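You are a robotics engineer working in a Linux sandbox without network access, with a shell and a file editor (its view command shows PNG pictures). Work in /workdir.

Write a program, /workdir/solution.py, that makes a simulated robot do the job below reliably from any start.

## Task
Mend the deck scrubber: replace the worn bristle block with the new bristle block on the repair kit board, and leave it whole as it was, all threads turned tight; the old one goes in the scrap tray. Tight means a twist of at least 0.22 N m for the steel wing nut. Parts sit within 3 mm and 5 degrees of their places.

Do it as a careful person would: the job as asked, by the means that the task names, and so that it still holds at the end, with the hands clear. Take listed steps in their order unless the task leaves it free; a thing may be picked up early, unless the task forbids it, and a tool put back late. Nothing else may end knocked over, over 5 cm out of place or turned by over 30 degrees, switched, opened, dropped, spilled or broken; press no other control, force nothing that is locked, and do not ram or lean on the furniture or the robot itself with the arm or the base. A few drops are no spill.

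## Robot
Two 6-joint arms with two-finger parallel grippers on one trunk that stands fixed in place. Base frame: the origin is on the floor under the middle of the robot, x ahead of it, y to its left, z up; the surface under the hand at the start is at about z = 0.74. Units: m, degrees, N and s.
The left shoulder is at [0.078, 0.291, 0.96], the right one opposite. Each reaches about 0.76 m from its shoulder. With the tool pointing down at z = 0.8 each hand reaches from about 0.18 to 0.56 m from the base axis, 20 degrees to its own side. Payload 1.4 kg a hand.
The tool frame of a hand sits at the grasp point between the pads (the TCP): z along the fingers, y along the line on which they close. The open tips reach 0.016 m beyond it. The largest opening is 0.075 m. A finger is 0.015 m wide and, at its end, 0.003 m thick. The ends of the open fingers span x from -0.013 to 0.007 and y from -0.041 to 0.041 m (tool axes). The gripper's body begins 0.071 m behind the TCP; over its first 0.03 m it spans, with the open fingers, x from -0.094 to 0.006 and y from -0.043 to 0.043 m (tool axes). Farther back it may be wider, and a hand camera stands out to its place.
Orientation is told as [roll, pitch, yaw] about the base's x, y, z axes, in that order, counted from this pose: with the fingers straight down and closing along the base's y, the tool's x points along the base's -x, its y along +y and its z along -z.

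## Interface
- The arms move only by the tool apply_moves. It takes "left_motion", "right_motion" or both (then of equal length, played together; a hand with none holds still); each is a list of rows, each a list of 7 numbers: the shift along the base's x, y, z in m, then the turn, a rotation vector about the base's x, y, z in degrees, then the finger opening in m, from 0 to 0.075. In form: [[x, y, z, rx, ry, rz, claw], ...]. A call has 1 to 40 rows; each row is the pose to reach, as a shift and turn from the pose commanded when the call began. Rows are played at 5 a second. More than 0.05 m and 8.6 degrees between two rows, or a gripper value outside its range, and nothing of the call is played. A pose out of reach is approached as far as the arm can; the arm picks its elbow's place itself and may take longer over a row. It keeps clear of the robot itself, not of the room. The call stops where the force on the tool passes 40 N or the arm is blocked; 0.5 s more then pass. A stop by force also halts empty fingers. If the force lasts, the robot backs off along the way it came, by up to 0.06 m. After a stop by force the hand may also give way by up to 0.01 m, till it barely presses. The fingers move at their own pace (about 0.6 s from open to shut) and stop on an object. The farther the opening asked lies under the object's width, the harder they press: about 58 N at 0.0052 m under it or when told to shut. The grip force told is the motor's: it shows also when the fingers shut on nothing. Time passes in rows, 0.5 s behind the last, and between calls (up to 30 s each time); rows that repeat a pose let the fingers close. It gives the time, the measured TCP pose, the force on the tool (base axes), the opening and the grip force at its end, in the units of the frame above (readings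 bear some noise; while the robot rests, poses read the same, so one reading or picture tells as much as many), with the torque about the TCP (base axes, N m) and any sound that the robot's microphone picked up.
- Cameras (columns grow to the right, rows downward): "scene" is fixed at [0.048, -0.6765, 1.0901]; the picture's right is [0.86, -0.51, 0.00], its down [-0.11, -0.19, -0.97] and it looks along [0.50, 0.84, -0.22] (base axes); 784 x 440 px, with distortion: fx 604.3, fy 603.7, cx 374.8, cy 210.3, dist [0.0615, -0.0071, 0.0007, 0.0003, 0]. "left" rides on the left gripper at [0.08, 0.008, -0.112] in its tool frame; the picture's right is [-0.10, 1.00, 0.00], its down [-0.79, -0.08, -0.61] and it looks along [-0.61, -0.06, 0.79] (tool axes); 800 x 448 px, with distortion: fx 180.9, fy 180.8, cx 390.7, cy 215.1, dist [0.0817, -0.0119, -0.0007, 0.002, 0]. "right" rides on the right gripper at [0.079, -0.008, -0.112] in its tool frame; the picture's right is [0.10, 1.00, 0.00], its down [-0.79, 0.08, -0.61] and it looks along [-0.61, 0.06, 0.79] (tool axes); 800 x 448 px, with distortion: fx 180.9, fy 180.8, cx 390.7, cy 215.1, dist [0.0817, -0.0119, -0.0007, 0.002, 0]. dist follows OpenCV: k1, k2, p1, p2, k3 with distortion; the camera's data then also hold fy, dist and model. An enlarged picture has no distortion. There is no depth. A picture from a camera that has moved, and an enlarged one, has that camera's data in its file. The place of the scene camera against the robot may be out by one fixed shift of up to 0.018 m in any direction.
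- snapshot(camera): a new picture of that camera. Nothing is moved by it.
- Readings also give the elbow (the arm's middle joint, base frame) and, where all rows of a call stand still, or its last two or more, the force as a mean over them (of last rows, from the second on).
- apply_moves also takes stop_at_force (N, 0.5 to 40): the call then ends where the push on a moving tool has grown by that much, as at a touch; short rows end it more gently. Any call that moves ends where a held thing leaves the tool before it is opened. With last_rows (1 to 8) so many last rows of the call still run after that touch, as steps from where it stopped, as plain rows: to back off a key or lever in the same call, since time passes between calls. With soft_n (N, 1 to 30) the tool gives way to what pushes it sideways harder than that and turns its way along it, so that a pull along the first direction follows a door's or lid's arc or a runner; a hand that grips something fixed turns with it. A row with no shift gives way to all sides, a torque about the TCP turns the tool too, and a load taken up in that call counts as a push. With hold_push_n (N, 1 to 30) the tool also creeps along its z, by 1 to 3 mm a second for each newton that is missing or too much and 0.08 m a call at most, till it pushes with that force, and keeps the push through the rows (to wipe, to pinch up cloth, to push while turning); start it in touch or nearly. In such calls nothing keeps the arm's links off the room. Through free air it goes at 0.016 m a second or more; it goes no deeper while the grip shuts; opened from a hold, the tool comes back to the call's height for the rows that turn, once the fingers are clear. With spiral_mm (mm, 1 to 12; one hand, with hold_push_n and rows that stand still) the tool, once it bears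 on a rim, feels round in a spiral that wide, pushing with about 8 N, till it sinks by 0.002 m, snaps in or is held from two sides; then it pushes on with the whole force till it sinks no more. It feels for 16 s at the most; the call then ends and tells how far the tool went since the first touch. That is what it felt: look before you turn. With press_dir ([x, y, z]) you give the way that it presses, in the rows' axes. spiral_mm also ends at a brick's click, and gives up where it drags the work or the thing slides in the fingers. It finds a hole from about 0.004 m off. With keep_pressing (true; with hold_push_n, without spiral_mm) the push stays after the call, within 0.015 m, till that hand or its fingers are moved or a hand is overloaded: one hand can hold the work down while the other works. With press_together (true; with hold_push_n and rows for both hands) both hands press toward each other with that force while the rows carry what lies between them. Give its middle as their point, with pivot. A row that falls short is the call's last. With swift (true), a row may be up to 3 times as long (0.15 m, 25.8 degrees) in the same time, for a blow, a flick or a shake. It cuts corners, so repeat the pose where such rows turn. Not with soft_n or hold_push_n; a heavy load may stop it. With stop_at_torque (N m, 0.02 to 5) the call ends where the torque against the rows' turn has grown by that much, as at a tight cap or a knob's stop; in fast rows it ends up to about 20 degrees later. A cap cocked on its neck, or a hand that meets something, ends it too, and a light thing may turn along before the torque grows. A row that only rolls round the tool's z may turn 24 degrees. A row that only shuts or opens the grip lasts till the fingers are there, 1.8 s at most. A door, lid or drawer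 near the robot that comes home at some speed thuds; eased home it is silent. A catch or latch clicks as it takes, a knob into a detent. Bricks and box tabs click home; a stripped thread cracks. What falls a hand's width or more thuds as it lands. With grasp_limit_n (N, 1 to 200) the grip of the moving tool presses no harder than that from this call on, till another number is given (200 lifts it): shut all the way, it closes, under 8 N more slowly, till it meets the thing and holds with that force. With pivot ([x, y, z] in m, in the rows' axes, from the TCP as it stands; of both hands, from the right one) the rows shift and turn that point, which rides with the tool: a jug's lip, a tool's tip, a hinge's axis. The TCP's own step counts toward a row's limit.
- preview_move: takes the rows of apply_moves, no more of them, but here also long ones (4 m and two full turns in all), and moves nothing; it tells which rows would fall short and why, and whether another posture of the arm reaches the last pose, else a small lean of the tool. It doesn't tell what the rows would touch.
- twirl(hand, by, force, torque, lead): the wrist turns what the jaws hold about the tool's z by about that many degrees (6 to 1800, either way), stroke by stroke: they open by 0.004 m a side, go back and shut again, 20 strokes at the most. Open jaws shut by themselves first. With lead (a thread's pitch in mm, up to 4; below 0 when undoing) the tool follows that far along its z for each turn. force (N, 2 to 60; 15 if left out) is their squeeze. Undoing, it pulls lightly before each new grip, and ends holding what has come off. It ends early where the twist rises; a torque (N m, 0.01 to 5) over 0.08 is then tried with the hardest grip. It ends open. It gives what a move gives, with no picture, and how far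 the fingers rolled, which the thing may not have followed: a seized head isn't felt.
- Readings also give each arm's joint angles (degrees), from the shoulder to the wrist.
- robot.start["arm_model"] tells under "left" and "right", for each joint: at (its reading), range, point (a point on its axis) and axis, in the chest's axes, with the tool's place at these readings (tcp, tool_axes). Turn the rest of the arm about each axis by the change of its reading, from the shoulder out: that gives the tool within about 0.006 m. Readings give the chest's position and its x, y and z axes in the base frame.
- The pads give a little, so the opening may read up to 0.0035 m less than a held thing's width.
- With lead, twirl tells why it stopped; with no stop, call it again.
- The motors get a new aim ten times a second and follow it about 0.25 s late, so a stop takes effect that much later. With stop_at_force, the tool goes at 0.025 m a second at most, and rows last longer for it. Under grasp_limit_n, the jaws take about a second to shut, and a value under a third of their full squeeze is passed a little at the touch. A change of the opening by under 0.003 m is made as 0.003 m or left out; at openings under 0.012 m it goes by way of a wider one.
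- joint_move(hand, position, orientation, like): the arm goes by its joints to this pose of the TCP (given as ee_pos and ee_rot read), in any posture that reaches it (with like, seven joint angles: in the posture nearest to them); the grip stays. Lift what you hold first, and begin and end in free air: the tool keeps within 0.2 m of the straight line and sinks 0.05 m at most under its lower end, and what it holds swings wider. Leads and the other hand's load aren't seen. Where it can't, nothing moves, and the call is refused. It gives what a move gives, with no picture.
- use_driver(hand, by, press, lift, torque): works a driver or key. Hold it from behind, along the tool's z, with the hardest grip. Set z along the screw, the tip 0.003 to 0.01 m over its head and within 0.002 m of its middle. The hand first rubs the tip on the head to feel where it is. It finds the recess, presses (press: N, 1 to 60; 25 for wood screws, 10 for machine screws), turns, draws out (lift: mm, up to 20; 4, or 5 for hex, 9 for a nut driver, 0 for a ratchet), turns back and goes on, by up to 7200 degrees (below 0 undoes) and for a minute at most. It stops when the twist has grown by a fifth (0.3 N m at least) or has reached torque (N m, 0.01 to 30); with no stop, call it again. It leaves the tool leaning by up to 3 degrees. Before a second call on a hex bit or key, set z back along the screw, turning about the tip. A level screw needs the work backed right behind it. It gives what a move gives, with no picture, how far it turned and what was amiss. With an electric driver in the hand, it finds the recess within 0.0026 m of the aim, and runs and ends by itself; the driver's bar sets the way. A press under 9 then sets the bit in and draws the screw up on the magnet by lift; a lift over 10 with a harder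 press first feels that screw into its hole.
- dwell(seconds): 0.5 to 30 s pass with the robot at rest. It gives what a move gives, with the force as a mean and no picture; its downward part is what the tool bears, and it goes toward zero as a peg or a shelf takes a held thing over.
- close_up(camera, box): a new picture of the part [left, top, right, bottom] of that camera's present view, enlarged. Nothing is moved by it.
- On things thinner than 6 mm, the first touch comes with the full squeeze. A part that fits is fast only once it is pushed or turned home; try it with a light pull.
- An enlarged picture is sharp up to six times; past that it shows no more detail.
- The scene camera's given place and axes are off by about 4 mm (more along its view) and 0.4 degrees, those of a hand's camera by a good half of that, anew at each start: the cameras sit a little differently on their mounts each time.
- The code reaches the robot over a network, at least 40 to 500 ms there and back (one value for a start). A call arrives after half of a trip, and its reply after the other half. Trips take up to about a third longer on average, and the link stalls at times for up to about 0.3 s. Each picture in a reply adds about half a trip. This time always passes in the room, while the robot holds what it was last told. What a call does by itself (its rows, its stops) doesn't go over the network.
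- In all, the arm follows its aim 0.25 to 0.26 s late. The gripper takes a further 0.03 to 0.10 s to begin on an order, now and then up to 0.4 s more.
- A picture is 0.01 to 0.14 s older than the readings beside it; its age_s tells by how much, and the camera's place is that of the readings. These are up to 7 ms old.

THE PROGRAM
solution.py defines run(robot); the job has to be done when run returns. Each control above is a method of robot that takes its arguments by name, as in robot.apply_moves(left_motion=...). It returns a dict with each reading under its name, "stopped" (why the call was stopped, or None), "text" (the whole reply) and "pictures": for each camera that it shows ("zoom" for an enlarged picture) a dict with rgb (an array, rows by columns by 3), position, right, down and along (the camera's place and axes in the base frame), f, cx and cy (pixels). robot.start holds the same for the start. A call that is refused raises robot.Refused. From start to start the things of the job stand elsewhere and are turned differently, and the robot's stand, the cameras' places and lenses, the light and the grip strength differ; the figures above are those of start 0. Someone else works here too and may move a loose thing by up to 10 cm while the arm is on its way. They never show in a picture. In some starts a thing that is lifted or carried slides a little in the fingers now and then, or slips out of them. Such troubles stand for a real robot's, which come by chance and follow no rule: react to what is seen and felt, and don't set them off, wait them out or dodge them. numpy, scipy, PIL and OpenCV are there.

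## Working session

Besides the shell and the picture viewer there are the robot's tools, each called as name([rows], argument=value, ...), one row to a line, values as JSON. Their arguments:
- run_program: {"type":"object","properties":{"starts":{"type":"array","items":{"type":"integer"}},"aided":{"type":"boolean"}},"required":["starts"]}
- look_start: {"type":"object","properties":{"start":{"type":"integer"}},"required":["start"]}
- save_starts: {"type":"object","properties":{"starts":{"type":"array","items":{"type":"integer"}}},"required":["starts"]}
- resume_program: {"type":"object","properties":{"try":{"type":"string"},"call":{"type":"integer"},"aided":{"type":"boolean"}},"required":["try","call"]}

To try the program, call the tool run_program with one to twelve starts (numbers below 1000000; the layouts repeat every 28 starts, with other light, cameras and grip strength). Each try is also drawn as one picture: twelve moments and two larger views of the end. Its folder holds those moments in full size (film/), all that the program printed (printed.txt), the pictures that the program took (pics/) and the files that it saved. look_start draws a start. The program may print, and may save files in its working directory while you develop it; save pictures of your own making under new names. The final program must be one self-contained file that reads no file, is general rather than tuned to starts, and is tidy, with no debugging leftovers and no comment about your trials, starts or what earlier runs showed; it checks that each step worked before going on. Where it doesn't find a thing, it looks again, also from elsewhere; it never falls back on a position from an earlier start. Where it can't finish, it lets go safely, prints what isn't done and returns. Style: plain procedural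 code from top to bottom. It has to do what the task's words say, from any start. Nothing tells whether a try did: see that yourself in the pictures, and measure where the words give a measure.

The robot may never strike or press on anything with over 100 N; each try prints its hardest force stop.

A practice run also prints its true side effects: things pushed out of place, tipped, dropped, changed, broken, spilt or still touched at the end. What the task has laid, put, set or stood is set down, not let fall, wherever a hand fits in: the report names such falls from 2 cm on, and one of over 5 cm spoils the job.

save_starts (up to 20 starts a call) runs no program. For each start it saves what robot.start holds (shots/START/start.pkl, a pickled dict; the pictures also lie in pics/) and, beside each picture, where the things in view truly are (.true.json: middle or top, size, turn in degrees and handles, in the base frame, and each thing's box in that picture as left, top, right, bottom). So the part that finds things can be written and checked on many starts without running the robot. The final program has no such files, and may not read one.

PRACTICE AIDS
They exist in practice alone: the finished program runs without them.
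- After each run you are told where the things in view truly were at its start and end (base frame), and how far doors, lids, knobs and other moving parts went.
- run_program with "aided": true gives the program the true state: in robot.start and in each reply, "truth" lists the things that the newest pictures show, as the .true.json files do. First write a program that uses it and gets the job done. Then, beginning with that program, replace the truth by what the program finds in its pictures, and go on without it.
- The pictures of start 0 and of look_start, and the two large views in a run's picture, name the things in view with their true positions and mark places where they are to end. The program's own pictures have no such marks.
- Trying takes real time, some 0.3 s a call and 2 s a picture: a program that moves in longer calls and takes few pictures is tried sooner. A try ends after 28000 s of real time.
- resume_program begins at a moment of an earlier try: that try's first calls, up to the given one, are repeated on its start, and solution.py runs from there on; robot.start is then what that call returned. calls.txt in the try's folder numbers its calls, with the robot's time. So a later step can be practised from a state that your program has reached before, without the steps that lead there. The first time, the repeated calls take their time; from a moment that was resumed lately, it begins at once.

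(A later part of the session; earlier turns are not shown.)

```bash
cd /workdir/dev/s; cat f9_run.py x_dbg.py mk.sh n.sh rw.py ov.py pre.py; ls /workdir/runs | tail -20
```

```text
# ---------------------------------------------------------------- the job

def get_ready(job):
    """Find the scrubber with both hands, and the slot with the worn block."""
    new_part(job, 'board', BOARD, place())
    new_part(job, 'holder', HOLDER, place(), True)
    new_part(job, 'clamp bar', BAR, place(z=BAR_SEAT), True)
    new_part(job, 'wing nut', NUT, place(z=NUT_SEAT))
    new_part(job, 'scrap tray', TRAY, place(29, 235))
    for slot in SLOTS:
        new_part(job, slot, NEW_BLOCK, place(SEATED_X, slot, PLATE_TOP), True)
    shares = np.zeros(len(SLOTS))
    for hand in job.hands:
        park(hand)
    for hand in job.hands:
        jaws(hand, 75)
        calibrate(hand)
        view = find_holder(hand)
        shares += [brass(view, slot) for slot in SLOTS]
        park(hand)
    note('brass', shares)  # DBG
    job.slot = SLOTS[shares.argmin()]
    new_part(job, 'worn block', WORN_BLOCK, job.parts.pop(job.slot).pose, True)
    note_nut_on_stud(job, NUT_SEAT, -90)
    job.nut_hand = choose_nut_hand(job)
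    note('nut hand', job.nut_hand.name, job.nut_lean)  # DBG


def attempt(job, step, hand):
    """Do a step with this hand while the other keeps away. After a mishap, the step starts over from what is then seen."""
    for tries_left in range(4, -1, -1):
        try:
            for other in job.hands:
                if other is not hand:
                    park(other)
            if hand.lost:
                find_holder(hand)
            return step(job)
        except Trouble as trouble:
            note('TROUBLE', trouble, job.reply['time'])  # DBG
            checkpoint(job, 'trouble%d' % CALLS[0])  # DBG
            let_go(hand)
            if not tries_left:
                raise


def run(robot):
    job = SimpleNamespace(robot=robot, reply=robot.start, parts={})
    job = resumed(robot) or job  # DBG
    if 'left' not in vars(job):  # DBG
     job.left, job.right = job.hands = new_hand(job, 'left', 1), new_hand(job, 'right', -1)
     job.robot = Counting(robot); job.next = 0  # DBG
    try:
        if 'nut_hand' not in vars(job):  # DBG
         get_ready(job)
        steps = [(take_nut_off, job.nut_hand), (take_bar_off, job.left), (scrap_worn_block, job.left),
                 (fit_new_block, job.right), (put_bar_back, job.left), (put_nut_back, job.nut_hand)]
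        for step, hand in steps[job.next:]:
            note('=====', step.__name__, job.reply['time'])  # DBG
            attempt(job, step, hand)
            job.next += 1; checkpoint(job, step.__name__)  # DBG
        for hand in job.hands:
            park(hand)
    except Trouble as trouble:
        note('GIVEN UP', trouble)  # DBG
        print('Not done:', trouble)
    finally:
        dump()  # DBG


import pickle
np.set_printoptions(precision=2, suppress=True, linewidth=170)
LOG = []; RAW = []; CALLS = [0]; RESUME = None
NOTES = open('notes.txt', 'w') if 'glob' not in dir() else None
def note(*a):
    print(*[(round(float(v), 2) if isinstance(v, (float, np.floating)) else v) for v in a], file=NOTES, flush=True)
def record(hand, view, tag='', over={}, score=None):
    job = hand.job
    if 'png' not in view: view['png'] = cv2.imencode('.jpg', view['rgb'], [cv2.IMWRITE_JPEG_QUALITY, 97, cv2.IMWRITE_JPEG_SAMPLING_FACTOR, cv2.IMWRITE_JPEG_SAMPLING_FACTOR_444])[1]
    parts = {k: (over.get(k, true_pose(hand) @ hand.held if p is hand.load else p.pose).copy(), p.fixed) for k, p in job.parts.items()}
    LOG.append(dict(tag=tag, hand=hand.name, png=view['png'], view={k: view[k] for k in ('f', 'cx', 'cy', 'frame', 'position', 'right', 'down', 'along') if k in view}, mount=hand.mount, w=opening(hand),
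                    score=view.get('score', 0) if score is None else score, parts=parts, t=job.reply['time'], load=hand.load and hand.load.name, call=CALLS[0]))
    print('      #%d c%d t%.0f' % (len(LOG) - 1, CALLS[0], job.reply['time']), file=NOTES, flush=True)
def raw(hand):
    r = hand.job.reply
    RAW.append(dict(hand=hand.name, call=CALLS[0], cmd=hand.command.copy(), r={k: v for k, v in r.items() if k not in ('pictures', 'truth')}))
    if r.get('sound') or r['stopped'] and 'torque' not in r['stopped']: note('EVENT', CALLS[0], r['time'], r.get('sound'), r['stopped'])
def dump():
    pickle.dump(RAW, open('raw.pkl', 'wb')); pickle.dump(LOG, open('log.pkl', 'wb'))
def scene_shot(job, P, w, tag):
    if not hasattr(job, 'sc'): job.sc = {k: v for k, v in job.robot.snapshot(camera='scene')['pictures']['scene'].items() if k != 'rgb'}
    c = carry(inverse(camera_pose(job.sc)) @ holder_frame(job.left), P); u, v = project(job.sc, c); k = job.sc['f'] * w / c[2] / 2
    r = job.robot.close_up(camera='scene', box=[int(x) for x in (max(0, u - k), max(0, v - k * .56), min(784, u + k), min(440, v + k * .56))])
    job.n = getattr(job, 'n', 0) + 1
    cv2.imwrite(f's{job.n:03d}_{tag}.png', r['pictures']['zoom']['rgb'][..., ::-1]); return r
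def show(hand, tag=''):
    r = hand.job.reply; n = hand.name; R = holder_frame(hand)[:3, :3]
    note(tag, 't', r['time'], 'tip', carry(true_pose(hand), FINGERTIP), 'yaw', wrap(heading(true_pose(hand)) + 180), 'lag', R.T @ difference(read_pose(hand), hand.command)[:3], 'F', R.T @ r[n + '_ft_force'], 'w', opening(hand), r[n + '_finger_force'], r['stopped'] or '', r.get('sound') or '')
class Counting:
    def __init__(self, robot): self.r = robot; self.Refused = robot.Refused; self.start = robot.start
    def __getattr__(self, name):
        def call(**k):
            CALLS[0] += 1
            return getattr(self.r, name)(**k)
        return call
def checkpoint(job, tag):
    robot, reply = job.robot, job.reply; job.robot = None; job.reply = {k: v for k, v in reply.items() if k != 'pictures'}
    funs = [getattr(h, 'put_away', None) for h in job.hands]
    for h, fn in zip(job.hands, funs): h.put_away = fn and fn.__name__
    pickle.dump((job, CALLS[0]), open(f'cp_{tag}.pkl', 'wb')); job.robot, job.reply = robot, reply
    for h, fn in zip(job.hands, funs): h.put_away = fn
    note('CHECKPOINT', tag, 'call', CALLS[0], 't', reply['time'])
def resumed(robot):
    if not RESUME: return None
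    job, CALLS[0] = pickle.load(open(f'/workdir/runs/{RESUME[0]}/cp_{RESUME[1]}.pkl', 'rb')); job.robot = Counting(robot)
    for h in job.hands: h.put_away = getattr(h, 'put_away', None) and globals()[h.put_away]
    note('restored', job.reply['time'], robot.start['time']); return job
def tru(job, name, cam='scene'):
    r = job.robot.snapshot(camera=cam)
    return [(carry(inverse(holder_frame(job.left)), np.array(t['centre']) * 1000), t['yaw'], t.get('tilt')) for t in r['truth'] if t['name'] == name]


#!/bin/bash
# mk.sh [run tag] [extra files]
cd /workdir/dev/s; cat a_math.py b_model.py c_vision.py d_arm.py e_find.py f[0-9]_*.py x_dbg.py > /workdir/solution.py
if [ -n "$1" ] && [ ! -f "$1" ]; then echo "RESUME = ('$1', '$2')" >> /workdir/solution.py; grep "CHECKPOINT $2 " /workdir/runs/$1/notes.txt; shift; shift; fi
for f in "$@"; do cat $f >> /workdir/solution.py; done
python3 -m py_compile /workdir/solution.py
#!/bin/bash
# n.sh run [from-regex] [width]
sed -n "/${2:-.}/,\$p" /workdir/runs/$1/notes.txt | grep -v '^      #\|^look\|^see wing\|descend\|^stroke wing\|^see \|merit' | cut -c1-${3:-190}
exec(open('/workdir/dev/s/pre.py').read())
R=pickle.load(open(f'/workdir/runs/{sys.argv[1]}/raw.pkl','rb')); a,b=int(sys.argv[2]),int(sys.argv[3])
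for e in R:
    if a<=e['call']<=b:
        r=e['r']; n=e['hand']; p=np.array(r[n+'_ee_pos'])*1000
        extra=[l for l in r['text'].split('\n') if not l.startswith(('left_','right_','time','chest'))]
        print(e['call'],r['time'],n,'pos',p,'rot',r[n+'_ee_rot'],'lag',e['cmd'][:3,3]-p,'F',r[n+'_ft_force'],'w',r[n+'_gripper_width'],r[n+'_finger_force'],'q' if len(sys.argv)>4 else '',r[n+'_joint angles'] if len(sys.argv)>4 else '',' '.join(extra)[:200])
exec(open('/workdir/dev/s/pre.py').read())
log=load(sys.argv[1]); idx=[int(i) for i in sys.argv[2:]]
sheet([label(draw(view_of(log[i]),scene_of(log[i])),f"{i} {log[i]['hand']} {log[i]['tag']} t={log[i]['t']} {log[i]['score']:.2f}") for i in idx],min(2,len(idx)))
import glob, sys, time, json
for f in ['a_math.py','b_model.py','c_vision.py','d_arm.py','e_find.py']+sorted(glob.glob('/workdir/dev/s/f[0-9]_*.py'))+['x_dbg.py']:
    exec(open(f if f[0]=='/' else '/workdir/dev/s/'+f).read())
def load(run): return pickle.load(open(glob.glob(f'/workdir/runs/{run}/log.pkl')[0],'rb'))
def view_of(e):
    v=dict(e['view']); v['rgb']=cv2.imdecode(e['png'],1); return v
def shape_of(k): return {'holder':HOLDER,'board':BOARD,'clamp bar':BAR,'wing nut':NUT,'worn block':WORN_BLOCK,'scrap tray':TRAY}.get(k,NEW_BLOCK)
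def scene_of(e,frame=None,without=None):
    frame=e['view']['frame'] if frame is None else frame
    return [(shape_of(k),frame@p[0]) for k,p in e['parts'].items() if k!=without]+[(finger_shape(e['w'],1.5),e['mount'])]
def draw(view, scene, scale=1):
    im = cv2.resize(view['rgb'][..., ::-1], None, fx=scale, fy=scale, interpolation=cv2.INTER_CUBIC)
    for i, (shape, T) in enumerate(scene):
        if shape is TRAY: shape=[solid(b.points) for b in shape]
        if not any(b.edges for b in shape): continue
        P, _ = outline(view, shape, T, scene[:i] + scene[i + 1:], gap=3)
        col = [(0, 255, 0), (255, 255, 0), (255, 0, 255), (0, 255, 255)][i % 4]
        for u, v in (project(view, carry(T, P)) + 0.5) * scale - 0.5:
            im[int(round(v)):int(round(v)) + scale, int(round(u)):int(round(u)) + scale] = col
    return im
def sheet(ims,cols,out='/tmp/m.png',width=None):
    ims=list(ims); width=width or ims[0].shape[1]; h=int(ims[0].shape[0]*width/ims[0].shape[1])
    ims=[cv2.resize(i,(width,h),interpolation=cv2.INTER_AREA) for i in ims]
    while len(ims)%cols: ims.append(np.zeros_like(ims[0]))
    cv2.imwrite(out,np.vstack([np.hstack(ims[i:i+cols]) for i in range(0,len(ims),cols)]))
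def label(im,t):
    im=np.ascontiguousarray(im); cv2.putText(im,str(t),(3,16),0,0.55,(0,0,0),3); cv2.putText(im,str(t),(3,16),0,0.55,(0,255,255),1); return im
034_start7
034_start8
034_start9
035_start20
036_start1
036_start20
036_start3
036_start6
037_start12
037_start14
037_start15
037_start17
037_start19
037_start20
037_start21
037_start24
037_start3
037_start4
037_start5
037_start6
```

```bash
cd /workdir/dev/s; ./n.sh 037_start17 '===== take_bar_off' 200 | head -70; tail -12 /workdir/runs/037_start17/printed.txt | cut -c1-300
```

```text
===== take_bar_off 393.5
bar end [ 0.   0.  17.5  0.   0.   0. ] t 406.0 tip [  0.15 116.72  22.15] yaw -89.82 lag [-1.43 -1.28  0.52] F [ 0.37 -0.77  0.3 ] w 21.8 20.6  
guide [-0. 13. 38.] 0.7 t 409.8 tip [ -0.13 110.1   73.57] yaw -90.36 lag [-1.16 -1.05  0.7 ] F [-0.53  4.51 -2.3 ] w 21.8 21.2  
guide [-0. 13. 38.] 2.4 t 411.0 tip [  0.14 111.98  73.54] yaw -90.25 lag [-1.4  -1.63  0.93] F [-1.03  3.53 -2.5 ] w 21.8 20.7  
guide [-0. 13. 38.] 2.8 t 411.8 tip [ -0.24 111.93  73.62] yaw -90.25 lag [-1.09 -2.02  1.32] F [ 0.45 -2.26 -3.1 ] w 21.8 21.1  
guide [ 6.67 13.   38.  ] 2.8 t 413.2 tip [-27.2  110.39  72.93] yaw -83.17 lag [-0.11 -2.43  2.51] F [ 1.32 -4.51 -3.4 ] w 21.8 21.2  
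guide [13.33 13.   38.  ] 2.7 t 414.6 tip [-52.65 105.4   74.31] yaw -76.49 lag [-0.34 -1.93  1.12] F [ 1.02  3.9  -1.6 ] w 21.8 21.1  
guide [20. 13. 38.] 2.7 t 416.0 tip [-76.68  98.33  74.86] yaw -70.32 lag [-1.3  -2.36  0.6 ] F [ 0.21  0.5  -0.9 ] w 21.8 20.7  
guide [20.  -2.5 20. ] 3.0 t 419.8 tip [-78.85 103.71  13.36] yaw -69.95 lag [-1.59 -0.51 -0.36] F [-0.57  0.14  1.2 ] w 21.8 20.3  
lowered [2.5, 4.7, 11.6] t 422.1 tip [-79.   103.67   6.43] yaw -69.95 lag [-1.45 -0.47 -3.2 ] F [-1.03  3.67 11.6 ] w 21.8 20.9  
   held clamp bar [ 0.3   2.19  2.4   0.02 -0.12 -0.17] all [ 0.3   2.19  2.4   0.02 -0.12 -0.17] w 21.8 at [-38.68  -7.64  14.7 ] 0.74
   held clamp bar [ 0.12  0.4  -0.34 -0.34 -0.78  0.05] all [ 0.41  2.59  2.06 -0.32 -0.9  -0.12] w 21.8 at [-38.38  -7.3   37.14] 0.74
   held clamp bar [-0.65 -1.24 -0.73  0.19  3.24 -0.04] all [-0.23  1.35  1.33 -0.12  2.34 -0.16] w 21.8 at [-38.53  -9.45  39.63] 0.73
   held clamp bar [ 0.55  1.2   0.87 -0.31 -2.37  0.11] all [ 0.36  2.54  2.18 -0.44 -0.03 -0.04] w 21.8 at [-52.29  -5.24  40.22] 0.76
EVENT 272 442.9 None stopped in row 2 (left hand): the held thing left the tool; the commanded pose is now the measured one
TROUBLE the clamp bar slipped out of the fingers 442.9
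CHECKPOINT trouble272 call 272 t 442.9
MISSED t 460.5 tip [-66.4  -38.19  24.37] yaw -84.2 lag [ 0.37  0.58 -2.37] F [-0.33  5.65  1.6 ] w 0.0 41.3  
MISSED t 468.4 tip [-63.8  -43.43  17.19] yaw -84.04 lag [ 0.03 -0.29 -2.65] F [-0.14 -0.43  1.7 ] w 0.0 41.2  
TROUBLE the clamp bar is not where it was 471.4
CHECKPOINT trouble296 call 296 t 471.4
TROUBLE the clamp bar is not where it was 484.4
CHECKPOINT trouble305 call 305 t 484.4
TROUBLE the left hand has lost sight of the holder 497.0
CHECKPOINT trouble314 call 314 t 497.0
holder left [444.5    7.19 749.  ] 44.0 0.53
TROUBLE the clamp bar is not where it was 506.6
CHECKPOINT trouble322 call 322 t 506.6
GIVEN UP the clamp bar is not where it was
Not done: the clamp bar is not where it was
```

```bash
cd /workdir/dev/s; grep -n 'stroke\|TROUBLE\|MISSED\|EVENT' /workdir/runs/037_start19/notes.txt | head -40 | cut -c1-330
```

```text
25:stroke STALL wing_grip from -89.6 turned 0.4 level [ 0.15  0.14 28.53] t 45.8 -45:-45/0.24/2.9 -42:-43/0.39/2.9 -40:-42/0.48/2.9 -37:-39/0.56/3.5 -35:-37/0.62/3.5 -32:-35/0.61/4.2
39:stroke hub_grip from -48.09 turned 41.91 level [-0.13 -0.5  28.45] t 70.9 -22:-22/0.29/15.7 -19:-21/0.55/15.7 -17:-20/0.68/15.7 -14:-18/0.98/16.0 -12:-14/0.37/16.0 17:17/0.12/15.7
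47:stroke STALL wing_grip from -7.28 turned 82.72 level [-0.7  -0.24 28.83] t 91.2 40:40/0.17/2.9 43:42/0.40/2.9 45:43/0.47/2.9 48:45/0.61/3.2 50:48/0.63/3.5 53:50/0.60/4.2
61:stroke STALL wing_grip from 35.94 turned 125.94 level [ 0.09  0.62 28.91] t 111.1 40:40/0.19/3.2 43:41/0.32/3.2 45:43/0.50/3.2 48:45/0.54/3.5 50:47/0.61/3.8 53:50/0.67/4.2
75:stroke STALL wing_grip from 35.83 turned 125.83 level [-0.32  0.53 29.2 ] t 131.9 40:40/0.18/2.9 42:41/0.32/2.9 45:43/0.55/2.9 47:45/0.56/3.2 50:47/0.58/3.5 52:49/0.57/3.8 55:52/0.58/4.5
89:stroke STALL wing_grip from 36.05 turned 126.05 level [ 0.1   0.45 29.02] t 152.8 40:40/0.16/2.9 42:41/0.37/2.9 45:43/0.52/3.2 47:45/0.52/3.2 50:47/0.60/3.5 52:50/0.60/3.8 55:52/0.63/4.5
103:stroke STALL wing_grip from 35.81 turned 125.81 level [ 0.14  0.78 29.  ] t 172.7 40:40/0.15/3.2 43:41/0.35/3.2 45:43/0.48/3.2 48:45/0.55/3.5 50:47/0.60/3.8 53:49/0.62/4.2
117:stroke STALL wing_grip from 35.81 turned 125.81 level [-0.68  0.16 29.71] t 193.2 40:40/0.21/2.9 43:41/0.44/2.9 45:43/0.48/2.9 48:45/0.55/3.2 50:47/0.57/3.5 53:50/0.61/3.8 55:52/0.58/4.5
131:stroke STALL wing_grip from 36.33 turned 126.33 level [-0.05  0.6  29.37] t 212.6 40:40/0.16/2.9 43:41/0.36/2.9 45:43/0.48/3.2 48:45/0.62/3.5 50:47/0.66/3.5 53:50/0.60/4.2
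145:stroke STALL wing_grip from 35.58 turned 125.58 level [-0.13  0.58 29.2 ] t 232.6 40:40/0.16/2.9 42:41/0.38/2.9 45:42/0.53/2.9 47:44/0.62/3.2 50:47/0.56/3.5 52:49/0.60/3.8 55:51/0.59/4.5
159:stroke STALL wing_grip from 36.13 turned 126.13 level [-0.01  0.59 29.12] t 253.1 40:40/0.21/2.9 43:41/0.38/2.9 45:43/0.47/3.2 48:45/0.60/3.2 50:47/0.58/3.5 53:49/0.59/3.8 55:52/0.61/4.5
173:stroke STALL wing_grip from 35.98 turned 125.98 level [-0.44  0.29 29.46] t 274.3 40:40/0.15/2.9 43:41/0.35/2.9 45:43/0.46/3.2 48:45/0.51/3.2 50:48/0.56/3.5 53:50/0.58/3.8 55:52/0.59/4.5
187:stroke STALL wing_grip from 35.89 turned 125.89 level [-0.08  0.69 29.3 ] t 295.2 40:40/0.14/2.9 42:41/0.37/3.2 45:43/0.58/3.2 47:45/0.53/3.5 50:47/0.61/3.8 52:49/0.59/4.2
201:stroke STALL wing_grip from 35.79 turned 125.79 level [-0.22  0.57 29.23] t 316.5 40:40/0.15/2.9 42:41/0.38/2.9 45:43/0.47/3.2 47:45/0.58/3.5 50:47/0.55/3.5 52:49/0.57/3.8 55:52/0.57/4.5
215:stroke STALL wing_grip from 36.36 turned 126.36 level [-0.26  0.33 29.41] t 337.3 40:40/0.16/3.2 43:41/0.36/3.2 45:43/0.44/3.2 48:45/0.48/3.5 50:48/0.54/3.8 53:50/0.62/4.2
229:stroke STALL wing_grip from 35.96 turned 125.96 level [-0.15  0.56 29.46] t 357.2 40:40/0.19/2.9 43:41/0.36/3.2 45:43/0.42/3.2 48:45/0.54/3.5 50:47/0.58/3.8 53:49/0.65/4.2
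243:stroke STALL wing_grip from 35.65 turned 125.65 level [-0.41  0.42 29.48] t 376.8 40:40/0.10/2.9 43:41/0.37/3.2 45:43/0.50/3.2 48:45/0.52/3.5 50:47/0.57/3.8 53:49/0.56/4.2
257:stroke STALL wing_grip from 35.79 turned 125.79 level [-0.3   0.2  29.54] t 397.3 40:40/0.12/3.2 43:42/0.37/3.2 45:43/0.46/3.2 48:45/0.50/3.5 50:48/0.62/3.8 53:50/0.61/4.2
271:stroke STALL wing_grip from 36.12 turned 126.12 level [-0.25  0.54 29.73] t 417.2 40:40/0.16/3.2 43:41/0.38/3.2 45:43/0.46/3.2 48:45/0.55/3.5 50:47/0.57/3.8 53:50/0.58/4.2
285:stroke STALL wing_grip from 36.6 turned 126.6 level [-0.64  0.23 30.02] t 436.7 40:40/0.14/3.2 43:41/0.42/3.2 45:43/0.46/3.2 48:45/0.55/3.5 50:48/0.59/3.8 53:50/0.61/4.2
299:stroke STALL wing_grip from 35.61 turned 125.61 level [-0.63  0.42 29.96] t 457.4 40:40/0.15/2.9 43:41/0.35/2.9 45:43/0.56/2.9 48:45/0.57/3.2 50:48/0.58/3.5 53:50/0.59/3.8 55:52/0.57/4.5
313:stroke STALL wing_grip from 36.95 turned 126.95 level [-0.78  0.08 30.24] t 478.4 40:40/0.20/2.9 43:41/0.33/2.9 45:43/0.51/3.2 48:45/0.55/3.5 50:47/0.57/3.5 53:50/0.59/3.8 55:52/0.54/4.5
327:stroke STALL wing_grip from 36.2 turned 126.2 level [-0.51  0.19 30.1 ] t 498.6 40:40/0.18/2.9 43:41/0.33/3.2 45:43/0.53/3.2 48:45/0.53/3.5 50:47/0.61/3.8 53:49/0.58/4.2
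341:stroke STALL wing_grip from 36.21 turned 126.21 level [-0.37  0.58 29.88] t 519.7 40:40/0.13/2.9 42:41/0.36/2.9 45:43/0.47/2.9 47:45/0.56/3.2 50:47/0.53/3.5 52:50/0.52/3.8 55:52/0.58/4.5
355:stroke STALL wing_grip from 35.94 turned 125.94 level [-0.34  0.32 29.82] t 541.0 40:40/0.13/2.9 42:41/0.32/2.9 45:43/0.48/2.9 47:45/0.54/3.5 50:47/0.56/3.5 52:49/0.56/3.8 55:52/0.61/4.5
369:stroke STALL wing_grip from 35.96 turned 125.96 level [-0.37  0.28 29.75] t 561.1 40:40/0.17/2.9 42:41/0.39/2.9 45:43/0.52/2.9 47:45/0.59/3.5 50:47/0.60/3.5 52:50/0.64/4.2
383:stroke STALL wing_grip from 36.06 turned 126.06 level [-0.16  0.56 29.42] t 580.7 40:40/0.16/2.9 43:41/0.35/3.2 45:43/0.50/3.2 48:45/0.60/3.5 50:48/0.56/3.8 53:50/0.61/4.2
397:stroke STALL wing_grip from 35.95 turned 125.95 level [-0.46  0.39 29.66] t 601.3 40:40/0.15/3.2 43:42/0.44/3.2 45:43/0.50/3.2 48:45/0.58/3.5 50:47/0.60/3.8 53:50/0.56/4.2
411:stroke STALL wing_grip from 36.13 turned 126.13 level [-0.01  0.66 29.36] t 622.5 40:40/0.20/2.9 43:41/0.38/2.9 45:43/0.49/3.2 48:45/0.57/3.5 50:47/0.63/3.5 53:50/0.60/3.8 55:52/0.62/4.5
425:stroke STALL wing_grip from 36.09 turned 126.09 level [ 0.03  0.67 29.22] t 643.8 40:40/0.17/2.9 43:41/0.46/2.9 45:43/0.46/3.2 48:45/0.52/3.5 50:47/0.59/3.5 53:49/0.56/3.8 55:52/0.62/4.5
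439:stroke STALL wing_grip from 36.26 turned 126.26 level [-0.35  0.27 29.53] t 664.6 40:40/0.16/2.9 43:41/0.36/2.9 45:43/0.47/2.9 48:45/0.61/3.2 50:47/0.55/3.5 53:50/0.53/3.8 55:52/0.62/4.5
453:stroke STALL wing_grip from 36.0 turned 126.0 level [-0.32  0.36 29.68] t 685.2 40:40/0.16/2.9 43:41/0.33/2.9 45:43/0.49/3.2 48:45/0.52/3.2 50:48/0.54/3.5 53:50/0.62/3.8 55:52/0.66/4.5
467:stroke STALL wing_grip from 35.9 turned 125.9 level [-0.61  0.17 29.94] t 705.6 40:40/0.17/2.9 43:41/0.36/2.9 45:43/0.53/3.2 48:45/0.55/3.2 50:47/0.61/3.5 53:50/0.60/3.8 55:52/0.58/4.5
481:stroke STALL wing_grip from 36.05 turned 126.05 level [-0.06  0.58 29.54] t 726.1 40:40/0.22/2.9 42:41/0.41/2.9 45:42/0.50/2.9 47:45/0.52/3.5 50:47/0.58/3.5 52:49/0.60/3.8 55:52/0.63/4.5
495:stroke STALL wing_grip from 35.98 turned 125.98 level [-0.32  0.31 29.73] t 745.5 41:41/0.15/3.2 43:42/0.34/3.2 46:43/0.47/3.2 48:46/0.54/3.5 51:48/0.61/3.8 53:50/0.65/4.2
509:stroke STALL wing_grip from 36.16 turned 126.16 level [-0.65  0.36 29.95] t 765.0 40:40/0.13/2.9 43:42/0.38/2.9 45:43/0.48/3.2 48:45/0.52/3.2 50:48/0.61/3.8 53:50/0.61/4.2
523:stroke STALL wing_grip from 35.55 turned 125.55 level [-0.71  0.16 30.08] t 784.7 41:41/0.19/3.2 43:42/0.39/3.2 46:43/0.48/3.2 48:45/0.55/3.5 51:48/0.60/3.8 53:50/0.62/4.2
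537:stroke STALL wing_grip from 36.7 turned 126.7 level [-0.5   0.41 29.92] t 804.0 40:40/0.20/2.9 43:41/0.45/2.9 45:43/0.55/3.2 48:45/0.60/3.5 50:47/0.64/3.5 53:50/0.60/4.2
551:stroke STALL wing_grip from 36.28 turned 126.28 level [-0.09  0.59 29.67] t 823.5 40:40/0.18/3.2 43:42/0.36/3.2 45:43/0.49/3.5 48:45/0.51/3.5 50:48/0.67/3.8 53:50/0.66/4.2
565:stroke STALL wing_grip from 36.36 turned 126.36 level [-0.26  0.4  29.85] t 844.3 40:40/0.18/2.9 42:41/0.41/2.9 45:43/0.48/3.2 47:45/0.58/3.2 50:47/0.53/3.5 52:50/0.54/3.8 55:52/0.59/4.5
```

```bash
cd /workdir/runs; ls 037_start19 | head -30; for d in 03[4-7]_start*; do echo "== $d"; sed -n '1,/===== take_bar_off/p' $d/notes.txt | grep 'stroke' | head -4 | sed 's/level \[[^]]*\]//' | cut -c1-230; done 2>/dev/null | head -130
```

```text
calls.txt
cp_trouble1411.pkl
cp_trouble2107.pkl
cp_trouble2800.pkl
cp_trouble3491.pkl
cp_trouble712.pkl
film
film.png
log.pkl
notes.txt
pics
printed.txt
raw.pkl
solution.py
== 034_start1
stroke STALL wing_grip from -89.39 turned 0.61 level 28.49 t 40.3 -45:-45/0.20/2.9 -42:-44/0.35/3.2 -40:-42/0.51/3.2 -37:-40/0.52/3.4 -35:-38/0.69/3.6 -32:-35/0.69/4.0 -30:-33/0.76/4.4
stroke hub_grip from -47.36 turned 42.64 level 28.49 t 63.5 -25:-25/0.16/15.5 -23:-24/0.48/15.5 -20:-22/0.67/15.8 -18:-21/0.90/15.8 -15:-17/0.44/15.8 -13:-13/0.24/15.8 18:18/0.12/15.8
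stroke STALL wing_grip from -4.2 turned 85.8 level 28.62 t 81.3 40:40/0.17/2.7 43:41/0.38/2.9 45:43/0.49/2.9 48:45/0.52/3.4 50:47/0.58/3.4 53:50/0.68/3.8 55:52/0.63/4.2
stroke wing_grip from 37.15 turned 127.15 level 28.45 t 95.0 82:81/0.05/2.7
== 034_start10
stroke STALL wing_grip from -88.97 turned 1.03 level 28.53 t 38.0 -44:-44/0.26/2.9 -42:-43/0.38/2.9 -39:-41/0.49/3.1 -37:-39/0.56/3.4 -34:-37/0.54/3.6 -32:-34/0.63/4.2
stroke hub_grip from -47.1 turned 42.9 level 28.54 t 61.4 -24:-24/0.17/15.6 -21:-23/0.50/15.6 -19:-21/0.68/15.6 -16:-20/0.89/15.9 -14:-18/1.19/16.1 -11:-15/1.20/16.6 -9:-10/0.43/15.9 -6:-7/0.17/15.6 18:18/0.06/15.6
stroke STALL wing_grip from -6.43 turned 83.57 level 28.67 t 77.9 41:41/0.19/3.1 43:42/0.42/3.1 46:44/0.50/3.4 48:46/0.48/3.4 51:48/0.59/3.6 53:50/0.56/4.2 56:53/0.59/4.4
stroke wing_grip from 37.21 turned 127.21 level 28.49 t 90.6 82:81/0.05/2.9
== 034_start11
== 034_start2
stroke STALL wing_grip from -89.45 turned 0.55 level 28.46 t 45.4 -44:-44/0.22/3.2 -42:-43/0.41/3.2 -39:-41/0.49/3.4 -37:-39/0.54/3.6 -34:-37/0.54/4.0 -32:-35/0.61/4.2
stroke hub_grip from -47.73 turned 42.27 level 28.45 t 71.8 -22:-22/0.22/15.8 -20:-22/0.42/15.8 -17:-20/0.69/15.8 -15:-18/0.94/16.0 -12:-16/1.01/16.2 -10:-12/0.44/16.0 -7:-8/0.14/15.8 17:18/0.10/15.8
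stroke wing_grip from -7.1 turned 82.9 level 28.52 t 91.1 41:41/0.20/2.7 43:42/0.35/2.9 46:44/0.33/2.9 48:48/0.18/2.7 82:82/0.10/2.7
stroke wing_grip from -97.09 turned 172.91 level 28.89 t 118.0 -44:-44/0.15/2.9 -41:-43/0.36/2.9 -39:-41/0.45/3.2 -36:-39/0.31/3.2 -34:-34/0.16/2.7 82:82/0.10/2.7
== 034_start20
stroke STALL wing_grip from -89.35 turned 0.65 level 28.45 t 48.4 -45:-45/0.21/2.6 -42:-44/0.42/3.0 -40:-42/0.55/3.0 -37:-40/0.66/3.3 -35:-37/0.74/3.3 -32:-35/0.75/3.7 -30:-33/0.67/4.4
stroke hub_grip from -47.79 turned 42.21 level 28.45 t 75.7 -26:-26/0.22/15.5 -23:-25/0.43/15.5 -21:-24/0.67/15.5 -18:-22/0.91/15.5 -16:-19/0.42/15.9 -13:-15/0.26/15.5 17:16/0.05/15.5
stroke STALL wing_grip from -4.98 turned 85.02 level 28.48 t 97.5 41:41/0.15/3.0 43:42/0.42/3.0 46:44/0.52/3.0 48:46/0.55/3.3 51:48/0.63/3.3 53:50/0.70/3.7 56:53/0.64/4.1
stroke wing_grip from 36.92 turned 126.92 level 28.5 t 114.3 82:81/0.08/2.6
== 034_start3
== 034_start4
stroke STALL wing_grip from -89.91 turned 0.09 level 28.45 t 41.0 -45:-45/0.25/2.9 -43:-44/0.42/2.9 -40:-42/0.53/2.9 -38:-40/0.63/3.4 -35:-38/0.63/3.6 -33:-36/0.62/4.1
stroke hub_grip from -48.33 turned 41.67 level 28.45 t 63.7 -25:-25/0.17/15.6 -22:-24/0.42/15.6 -20:-22/0.65/15.8 -17:-21/0.83/15.8 -15:-19/1.08/16.1 -12:-14/0.36/15.8 17:16/0.12/15.6
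stroke wing_grip from -6.76 turned 83.24 level 28.63 t 81.6 40:40/0.18/2.9 43:42/0.31/3.1 45:44/0.30/3.1 48:47/0.22/2.9 82:82/0.06/2.9
stroke STALL wing_grip from -96.0 turned 174.0 level 29.06 t 102.2 -43:-43/0.22/2.9 -41:-43/0.38/2.9 -38:-41/0.54/3.1 -36:-38/0.49/3.4 -33:-36/0.53/3.6 -31:-34/0.49/4.1
== 034_start5
== 034_start6
stroke STALL wing_grip from -89.77 turned 0.23 level 28.48 t 51.9 -45:-45/0.16/3.1 -42:-44/0.37/3.1 -40:-42/0.52/3.1 -37:-40/0.57/3.4 -35:-38/0.66/3.7 -32:-35/0.61/4.0 -30:-33/0.65/4.3
stroke hub_grip from -47.6 turned 42.4 level 28.48 t 76.2 -23:-23/0.21/15.8 -21:-23/0.46/15.8 -18:-21/0.57/15.8 -16:-19/0.95/15.8 -13:-15/0.32/15.8 17:17/0.07/15.8
stroke STALL wing_grip from -6.3 turned 83.7 level 28.52 t 95.4 40:40/0.17/2.8 43:41/0.39/2.8 45:43/0.50/3.1 48:45/0.61/3.1 50:47/0.59/3.4 53:50/0.75/4.0
stroke wing_grip from 36.92 turned 126.92 level 28.45 t 110.9 82:81/0.06/2.8
== 034_start7
stroke STALL wing_grip from -89.42 turned 0.58 level 28.5 t 48.2 -45:-45/0.22/2.8 -43:-44/0.43/2.8 -40:-42/0.54/2.8 -38:-41/0.61/3.2 -35:-38/0.69/3.2 -33:-36/0.72/3.8 -30:-34/0.70/4.2
stroke hub_grip from -47.23 turned 42.77 level 28.48 t 75.5 -26:-26/0.15/15.7 -23:-25/0.32/15.7 -21:-24/0.58/15.7 -18:-22/0.77/15.7 -16:-20/1.04/15.7 -13:-15/0.34/15.7 18:17/0.11/15.7
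stroke wing_grip from -5.82 turned 84.18 level 28.72 t 96.0 42:42/0.01/2.8 44:43/0.14/2.8 47:46/0.08/2.8 49:48/0.04/2.8 82:81/0.08/2.8
stroke STALL wing_grip from -98.63 turned 171.37 level 29.04 t 121.2 -44:-44/0.24/2.8 -42:-43/0.40/2.8 -39:-41/0.44/2.8 -37:-39/0.62/3.2 -34:-37/0.63/3.2 -32:-35/0.69/3.8 -29:-33/0.65/4.2
== 034_start8
stroke STALL wing_grip from -89.5 turned 0.5 level 28.53 t 41.6 -45:-45/0.20/3.0 -42:-43/0.36/3.3 -40:-42/0.46/3.3 -37:-40/0.57/3.3 -35:-37/0.59/3.7 -32:-35/0.70/4.1
stroke hub_grip from -47.31 turned 42.69 level 28.51 t 64.7 -23:-23/0.20/15.5 -21:-23/0.43/15.5 -18:-21/0.69/15.9 -16:-19/0.98/15.9 -13:-17/1.18/16.3 -11:-12/0.34/15.9 18:17/0.07/15.5
stroke STALL wing_grip from -6.09 turned 83.91 level 28.6 t 81.8 40:40/0.23/3.0 43:41/0.37/3.0 45:43/0.52/3.0 48:45/0.55/3.3 50:47/0.56/3.7 53:50/0.57/4.1
stroke wing_grip from 37.07 turned 127.07 level 28.45 t 98.8 41:41/-0.06/3.0 43:43/0.10/3.0 46:45/0.07/3.0 48:47/0.12/3.0 82:81/0.06/3.0
== 034_start9
== 035_start20
== 036_start1
stroke STALL wing_grip from -89.52 turned 0.48  t 40.2 -45:-45/0.17/3.2 -42:-43/0.38/3.2 -40:-42/0.54/3.2 -37:-40/0.58/3.4 -35:-38/0.67/3.6 -32:-35/0.68/4.0 -30:-33/0.70/4.4
stroke hub_grip from -47.15 turned 42.85  t 62.9 -24:-24/0.25/15.8 -22:-23/0.51/15.8 -19:-22/0.75/15.8 -17:-20/1.05/15.8 -14:-15/0.40/15.8 18:19/0.11/15.8
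stroke wing_grip from -3.86 turned 86.14  t 80.1 42:42/-0.00/2.7 44:44/0.06/2.7 47:46/0.13/2.7 49:48/0.07/2.7 82:81/0.09/2.7
stroke wing_grip from -98.34 turned 171.66  t 105.0 -44:-44/0.18/2.7 -42:-43/0.42/2.7 -39:-41/0.44/2.9 -37:-39/0.57/3.2 -34:-35/0.20/2.7 82:82/0.12/2.7
== 036_start20
stroke STALL wing_grip from -89.68 turned 0.32  t 49.3 -45:-45/0.21/3.0 -42:-43/0.44/3.0 -40:-42/0.50/3.3 -37:-40/0.58/3.3 -35:-37/0.68/3.7 -32:-35/0.67/4.1
stroke hub_grip from -48.54 turned 41.46  t 75.4 -23:-23/0.28/15.5 -20:-22/0.44/15.5 -18:-21/0.64/15.5 -15:-19/0.94/15.9 -13:-15/0.34/15.5 16:16/0.05/15.5
stroke STALL wing_grip from -6.84 turned 83.16  t 97.5 40:40/0.20/2.6 43:42/0.38/3.0 45:43/0.55/3.0 48:45/0.69/3.3 50:47/0.69/3.3 53:50/0.72/3.7 55:52/0.73/4.1
stroke wing_grip from 39.46 turned 129.46  t 114.4 82:82/0.06/2.6
== 036_start3
stroke STALL wing_grip from -89.65 turned 0.35  t 42.8 -45:-45/0.21/2.7 -43:-44/0.44/2.9 -40:-42/0.56/2.9 -38:-40/0.63/3.0 -35:-38/0.66/3.2 -33:-36/0.70/3.8 -30:-34/0.69/4.4
stroke hub_grip from -47.28 turned 42.72  t 65.2 -23:-23/0.21/15.8 -20:-22/0.44/15.8 -18:-21/0.69/15.8 -15:-19/1.07/15.8 -13:-15/0.38/15.8 18:17/0.10/15.6
stroke wing_grip from -6.1 turned 83.9  t 84.4 41:41/0.16/3.0 43:42/0.38/3.0 46:44/0.33/3.0 48:48/0.29/3.0 51:50/0.18/3.0 82:83/0.06/2.9
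stroke STALL wing_grip from -95.5 turned 174.5  t 106.8 -44:-44/0.17/2.9 -42:-43/0.43/2.9 -39:-42/0.49/2.9 -37:-40/0.64/3.0 -34:-38/0.65/3.4 -32:-35/0.66/3.8 -29:-33/0.68/4.2
== 036_start6
== 037_start12
stroke STALL wing_grip from -89.78 turned 0.22  t 38.6 -45:-45/0.20/2.7 -42:-44/0.39/3.0 -40:-42/0.50/3.0 -37:-40/0.59/3.2 -35:-38/0.59/3.5 -32:-35/0.57/4.0
stroke hub_grip from -48.07 turned 41.93  t 60.3 -24:-24/0.26/15.8 -22:-23/0.40/15.8 -19:-22/0.78/15.8 -17:-20/0.90/16.0 -14:-16/0.51/16.0 -12:-13/0.32/15.8 17:17/0.06/15.8
stroke wing_grip from -5.17 turned 84.83  t 79.2 41:41/0.12/2.7 43:42/0.34/3.0 46:44/0.45/3.0 48:46/0.52/3.2 51:49/0.55/3.5 53:52/0.29/3.0 56:56/0.11/2.7 82:83/0.12/2.7
stroke STALL wing_grip from -96.89 turned 173.11  t 99.2 -44:-44/0.17/3.0 -41:-42/0.35/3.0 -39:-41/0.44/3.0 -36:-38/0.58/3.2 -34:-36/0.53/3.7 -31:-33/0.54/4.0
== 037_start14
stroke STALL wing_grip from -89.59 turned 0.41  t 40.2 -45:-45/0.23/2.7 -42:-44/0.45/2.7 -40:-42/0.55/2.9 -37:-40/0.62/3.2 -35:-38/0.66/3.4 -32:-35/0.73/3.8 -30:-33/0.71/4.2
stroke hub_grip from -47.19 turned 42.81  t 62.0 -25:-25/0.25/15.5 -22:-24/0.40/15.5 -20:-23/0.67/15.8 -17:-21/1.05/15.8 -15:-17/0.39/15.8 18:18/0.10/15.5
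stroke STALL wing_grip from -4.57 turned 85.43  t 79.0 41:41/0.18/2.9 43:42/0.42/3.2 46:43/0.56/3.2 48:45/0.62/3.6 51:48/0.59/3.6 53:50/0.64/3.8 56:52/0.63/4.2
stroke wing_grip from 37.12 turned 127.12  t 93.2 82:81/0.09/2.7
== 037_start15
stroke STALL wing_grip from -89.31 turned 0.69  t 38.1 -44:-44/0.22/3.2 -41:-43/0.37/3.2 -39:-41/0.50/3.2 -36:-39/0.55/3.5 -34:-37/0.58/3.8 -31:-34/0.66/4.2 -29:-32/0.64/4.6
stroke hub_grip from -47.38 turned 42.62  t 59.1 -24:-24/0.29/15.7 -21:-23/0.42/15.7 -19:-22/0.63/15.7 -16:-20/0.91/15.7 -14:-16/0.43/15.7 18:17/0.12/15.7
stroke wing_grip from -5.23 turned 84.77  t 77.6 40:40/0.12/2.8 43:41/0.39/2.8 45:43/0.51/3.2 48:47/0.28/2.8 50:49/0.24/2.8 53:52/0.29/2.8 55:56/0.06/2.8 82:82/0.07/2.8
stroke wing_grip from -97.22 turned 172.78  t 102.2 -44:-44/0.23/2.8 -42:-43/0.38/2.8 -39:-41/0.52/3.2 -37:-39/0.52/3.2 -34:-35/0.20/2.8 82:82/0.08/2.8
== 037_start17
stroke STALL wing_grip from -89.42 turned 0.58  t 39.1 -44:-44/0.24/2.9 -42:-43/0.42/2.9 -39:-41/0.59/3.2 -37:-40/0.63/3.2 -34:-37/0.63/3.5 -32:-35/0.68/3.8 -29:-32/0.64/4.5
stroke hub_grip from -47.71 turned 42.29  t 60.0 -24:-24/0.31/15.7 -21:-23/0.47/15.7 -19:-22/0.77/15.7 -16:-20/0.96/16.0 -14:-15/0.38/15.7 17:17/0.09/15.7
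stroke wing_grip from -4.31 turned 85.69  t 78.3 41:41/0.16/2.9 44:42/0.32/2.9 46:43/0.49/2.9 49:46/0.51/3.2 51:48/0.60/3.5 54:52/0.40/2.9 56:55/0.10/2.9 82:82/0.12/2.9
stroke STALL wing_grip from -96.79 turned 173.21  t 98.4 -44:-44/0.27/2.9 -42:-43/0.41/2.9 -39:-41/0.53/2.9 -37:-39/0.54/3.2 -34:-36/0.60/3.5 -32:-34/0.64/3.8
== 037_start19
stroke STALL wing_grip from -89.6 turned 0.4  t 45.8 -45:-45/0.24/2.9 -42:-43/0.39/2.9 -40:-42/0.48/2.9 -37:-39/0.56/3.5 -35:-37/0.62/3.5 -32:-35/0.61/4.2
stroke hub_grip from -48.09 turned 41.91  t 70.9 -22:-22/0.29/15.7 -19:-21/0.55/15.7 -17:-20/0.68/15.7 -14:-18/0.98/16.0 -12:-14/0.37/16.0 17:17/0.12/15.7
stroke STALL wing_grip from -7.28 turned 82.72  t 91.2 40:40/0.17/2.9 43:42/0.40/2.9 45:43/0.47/2.9 48:45/0.61/3.2 50:48/0.63/3.5 53:50/0.60/4.2
stroke STALL wing_grip from 35.94 turned 125.94  t 111.1 40:40/0.19/3.2 43:41/0.32/3.2 45:43/0.50/3.2 48:45/0.54/3.5 50:47/0.61/3.8 53:50/0.67/4.2
== 037_start20
stroke STALL wing_grip from -88.58 turned 1.42  t 49.0 -45:-45/0.25/2.6 -42:-44/0.36/3.0 -40:-42/0.58/3.0 -37:-40/0.61/3.3 -35:-37/0.66/3.3 -32:-35/0.64/4.1
stroke hub_grip from -47.22 turned 42.78  t 75.6 -25:-25/0.24/15.5 -23:-24/0.47/15.5 -20:-23/0.63/15.5 -18:-22/1.04/15.9 -15:-17/0.40/15.5 18:17/0.07/15.5
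stroke wing_grip from -4.35 turned 85.65  t 96.2 40:40/0.11/3.0 42:41/0.34/3.0 45:44/0.20/3.0 47:47/0.18/2.6 82:82/0.11/3.0
stroke STALL wing_grip from -96.98 turned 173.02  t 123.1 -44:-44/0.19/2.6 -42:-43/0.41/3.0 -39:-41/0.52/3.0 -37:-39/0.58/3.3 -34:-37/0.64/3.3 -32:-35/0.64/3.7 -29:-32/0.62/4.1
== 037_start21
stroke STALL wing_grip from -89.68 turned 0.32  t 37.2 -45:-45/0.19/2.6 -43:-44/0.43/2.6 -40:-42/0.60/3.0 -38:-40/0.63/3.3 -35:-38/0.72/3.3 -33:-36/0.71/4.0
stroke hub_grip from -47.25 turned 42.75  t 57.7 -22:-22/0.28/15.8 -20:-22/0.47/15.8 -17:-20/0.78/15.8 -15:-19/1.05/15.8 -12:-14/0.36/15.8 18:18/0.04/15.5
stroke wing_grip from -4.95 turned 85.05  t 72.0 82:81/0.07/2.6
stroke wing_grip from -98.62 turned 171.38  t 95.7 -44:-44/0.20/2.6 -41:-43/0.38/3.0 -39:-41/0.46/3.0 -36:-39/0.53/3.3 -34:-36/0.57/3.6 -31:-31/0.13/2.6 82:82/0.12/3.0
== 037_start24
stroke STALL wing_grip from -89.23 turned 0.77  t 38.9 -44:-44/0.14/3.1 -42:-43/0.38/3.1 -39:-42/0.50/3.4 -37:-40/0.61/3.4 -34:-37/0.66/3.7 -32:-35/0.63/4.3
stroke hub_grip from -47.27 turned 42.73  t 59.3 -24:-24/0.27/15.8 -22:-23/0.44/15.8 -19:-22/0.78/15.8 -17:-20/0.98/15.8 -14:-16/0.44/15.8 18:17/0.12/15.8
stroke STALL wing_grip from -4.88 turned 85.12  t 75.8 40:40/0.16/2.8 43:41/0.39/2.8 45:43/0.47/3.1 48:45/0.54/3.4 50:47/0.61/3.4 53:50/0.62/4.0
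stroke wing_grip from 37.56 turned 127.56  t 91.8 41:41/-0.10/2.8 44:43/0.11/2.8 46:45/0.07/2.8 49:47/0.09/2.8 82:81/0.13/2.8
== 037_start3
stroke STALL wing_grip from -89.94 turned 0.06  t 42.3 -45:-45/0.20/2.7 -43:-44/0.36/2.9 -40:-42/0.51/2.9 -38:-40/0.66/3.0 -35:-38/0.65/3.4 -33:-36/0.67/3.6 -30:-33/0.67/4.2
stroke hub_grip from -47.24 turned 42.76  t 64.4 -25:-25/0.24/15.6 -23:-24/0.40/15.6 -20:-23/0.62/15.6 -18:-21/1.02/15.8 -15:-17/0.39/15.8 18:17/0.10/15.6
stroke wing_grip from -3.82 turned 86.18  t 85.9 41:41/0.20/2.9 43:42/0.40/3.0 46:44/0.46/3.0 48:45/0.70/3.2 51:48/0.61/3.4 53:50/0.46/3.6 56:54/0.38/3.0 58:58/0.11/2.9 82:83/0.09/2.9
stroke wing_grip from -95.84 turned 174.16  t 111.8 -44:-44/0.16/2.9 -41:-42/0.37/2.9 -39:-41/0.45/2.9 -36:-38/0.57/3.2 -34:-34/0.17/2.7 82:83/0.11/2.9
== 037_start4
stroke STALL wing_grip from -90.01 turned -0.01  t 43.4 -45:-45/0.19/2.9 -43:-44/0.37/2.9 -40:-42/0.58/2.9 -38:-40/0.63/3.4 -35:-38/0.62/3.6 -33:-35/0.64/3.8 -30:-33/0.72/4.6
stroke hub_grip from -47.42 turned 42.58  t 65.9 -24:-24/0.25/15.6 -21:-23/0.41/15.6 -19:-22/0.71/15.8 -16:-20/1.04/15.8 -14:-16/0.38/15.8 18:18/0.13/15.6
stroke STALL wing_grip from -5.08 turned 84.92  t 83.7 40:40/0.17/2.9 43:41/0.44/2.9 45:43/0.53/3.1 48:45/0.60/3.4 50:47/0.61/3.6 53:50/0.58/4.1
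stroke wing_grip from 36.76 turned 126.76  t 98.0 82:81/0.05/2.9
== 037_start5
stroke STALL wing_grip from -89.31 turned 0.69  t 45.4 -45:-45/0.14/2.9 -43:-44/0.49/2.9 -40:-42/0.53/3.0 -38:-40/0.62/3.3 -35:-38/0.58/3.4 -33:-35/0.66/4.0 -30:-33/0.64/4.5
stroke hub_grip from -47.55 turned 42.45  t 69.2 -24:-24/0.26/15.8 -21:-23/0.48/15.8 -19:-22/0.72/15.8 -16:-20/1.01/15.9 -14:-15/0.37/15.8 17:18/0.08/15.8
stroke STALL wing_grip from -4.19 turned 85.81  t 88.9 40:40/0.18/2.9 43:42/0.39/2.9 45:43/0.51/3.2 48:45/0.58/3.3 50:48/0.57/3.4 53:50/0.56/4.0 55:52/0.57/4.3
stroke wing_grip from 36.76 turned 126.76  t 104.7 82:81/0.10/2.9
== 037_start6
stroke STALL wing_grip from -89.47 turned 0.53  t 47.5 -45:-45/0.18/3.1 -42:-43/0.38/3.1 -40:-42/0.50/3.1 -37:-40/0.58/3.4 -35:-38/0.67/3.4 -32:-36/0.67/4.0 -30:-33/0.73/4.3
stroke hub_grip from -47.6 turned 42.4  t 72.7 -24:-24/0.27/15.8 -21:-23/0.37/15.8 -19:-22/0.76/15.8 -16:-20/1.00/15.8 -14:-15/0.33/15.8 17:18/0.05/15.8
stroke STALL wing_grip from -4.77 turned 85.23  t 92.9 40:40/0.14/2.8 43:42/0.40/2.8 45:43/0.46/3.1 48:46/0.58/3.4 50:48/0.60/3.4 53:50/0.68/3.7 55:52/0.59/4.0
stroke wing_grip from 37.16 turned 127.16  t 109.1 82:81/0.08/2.8
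```

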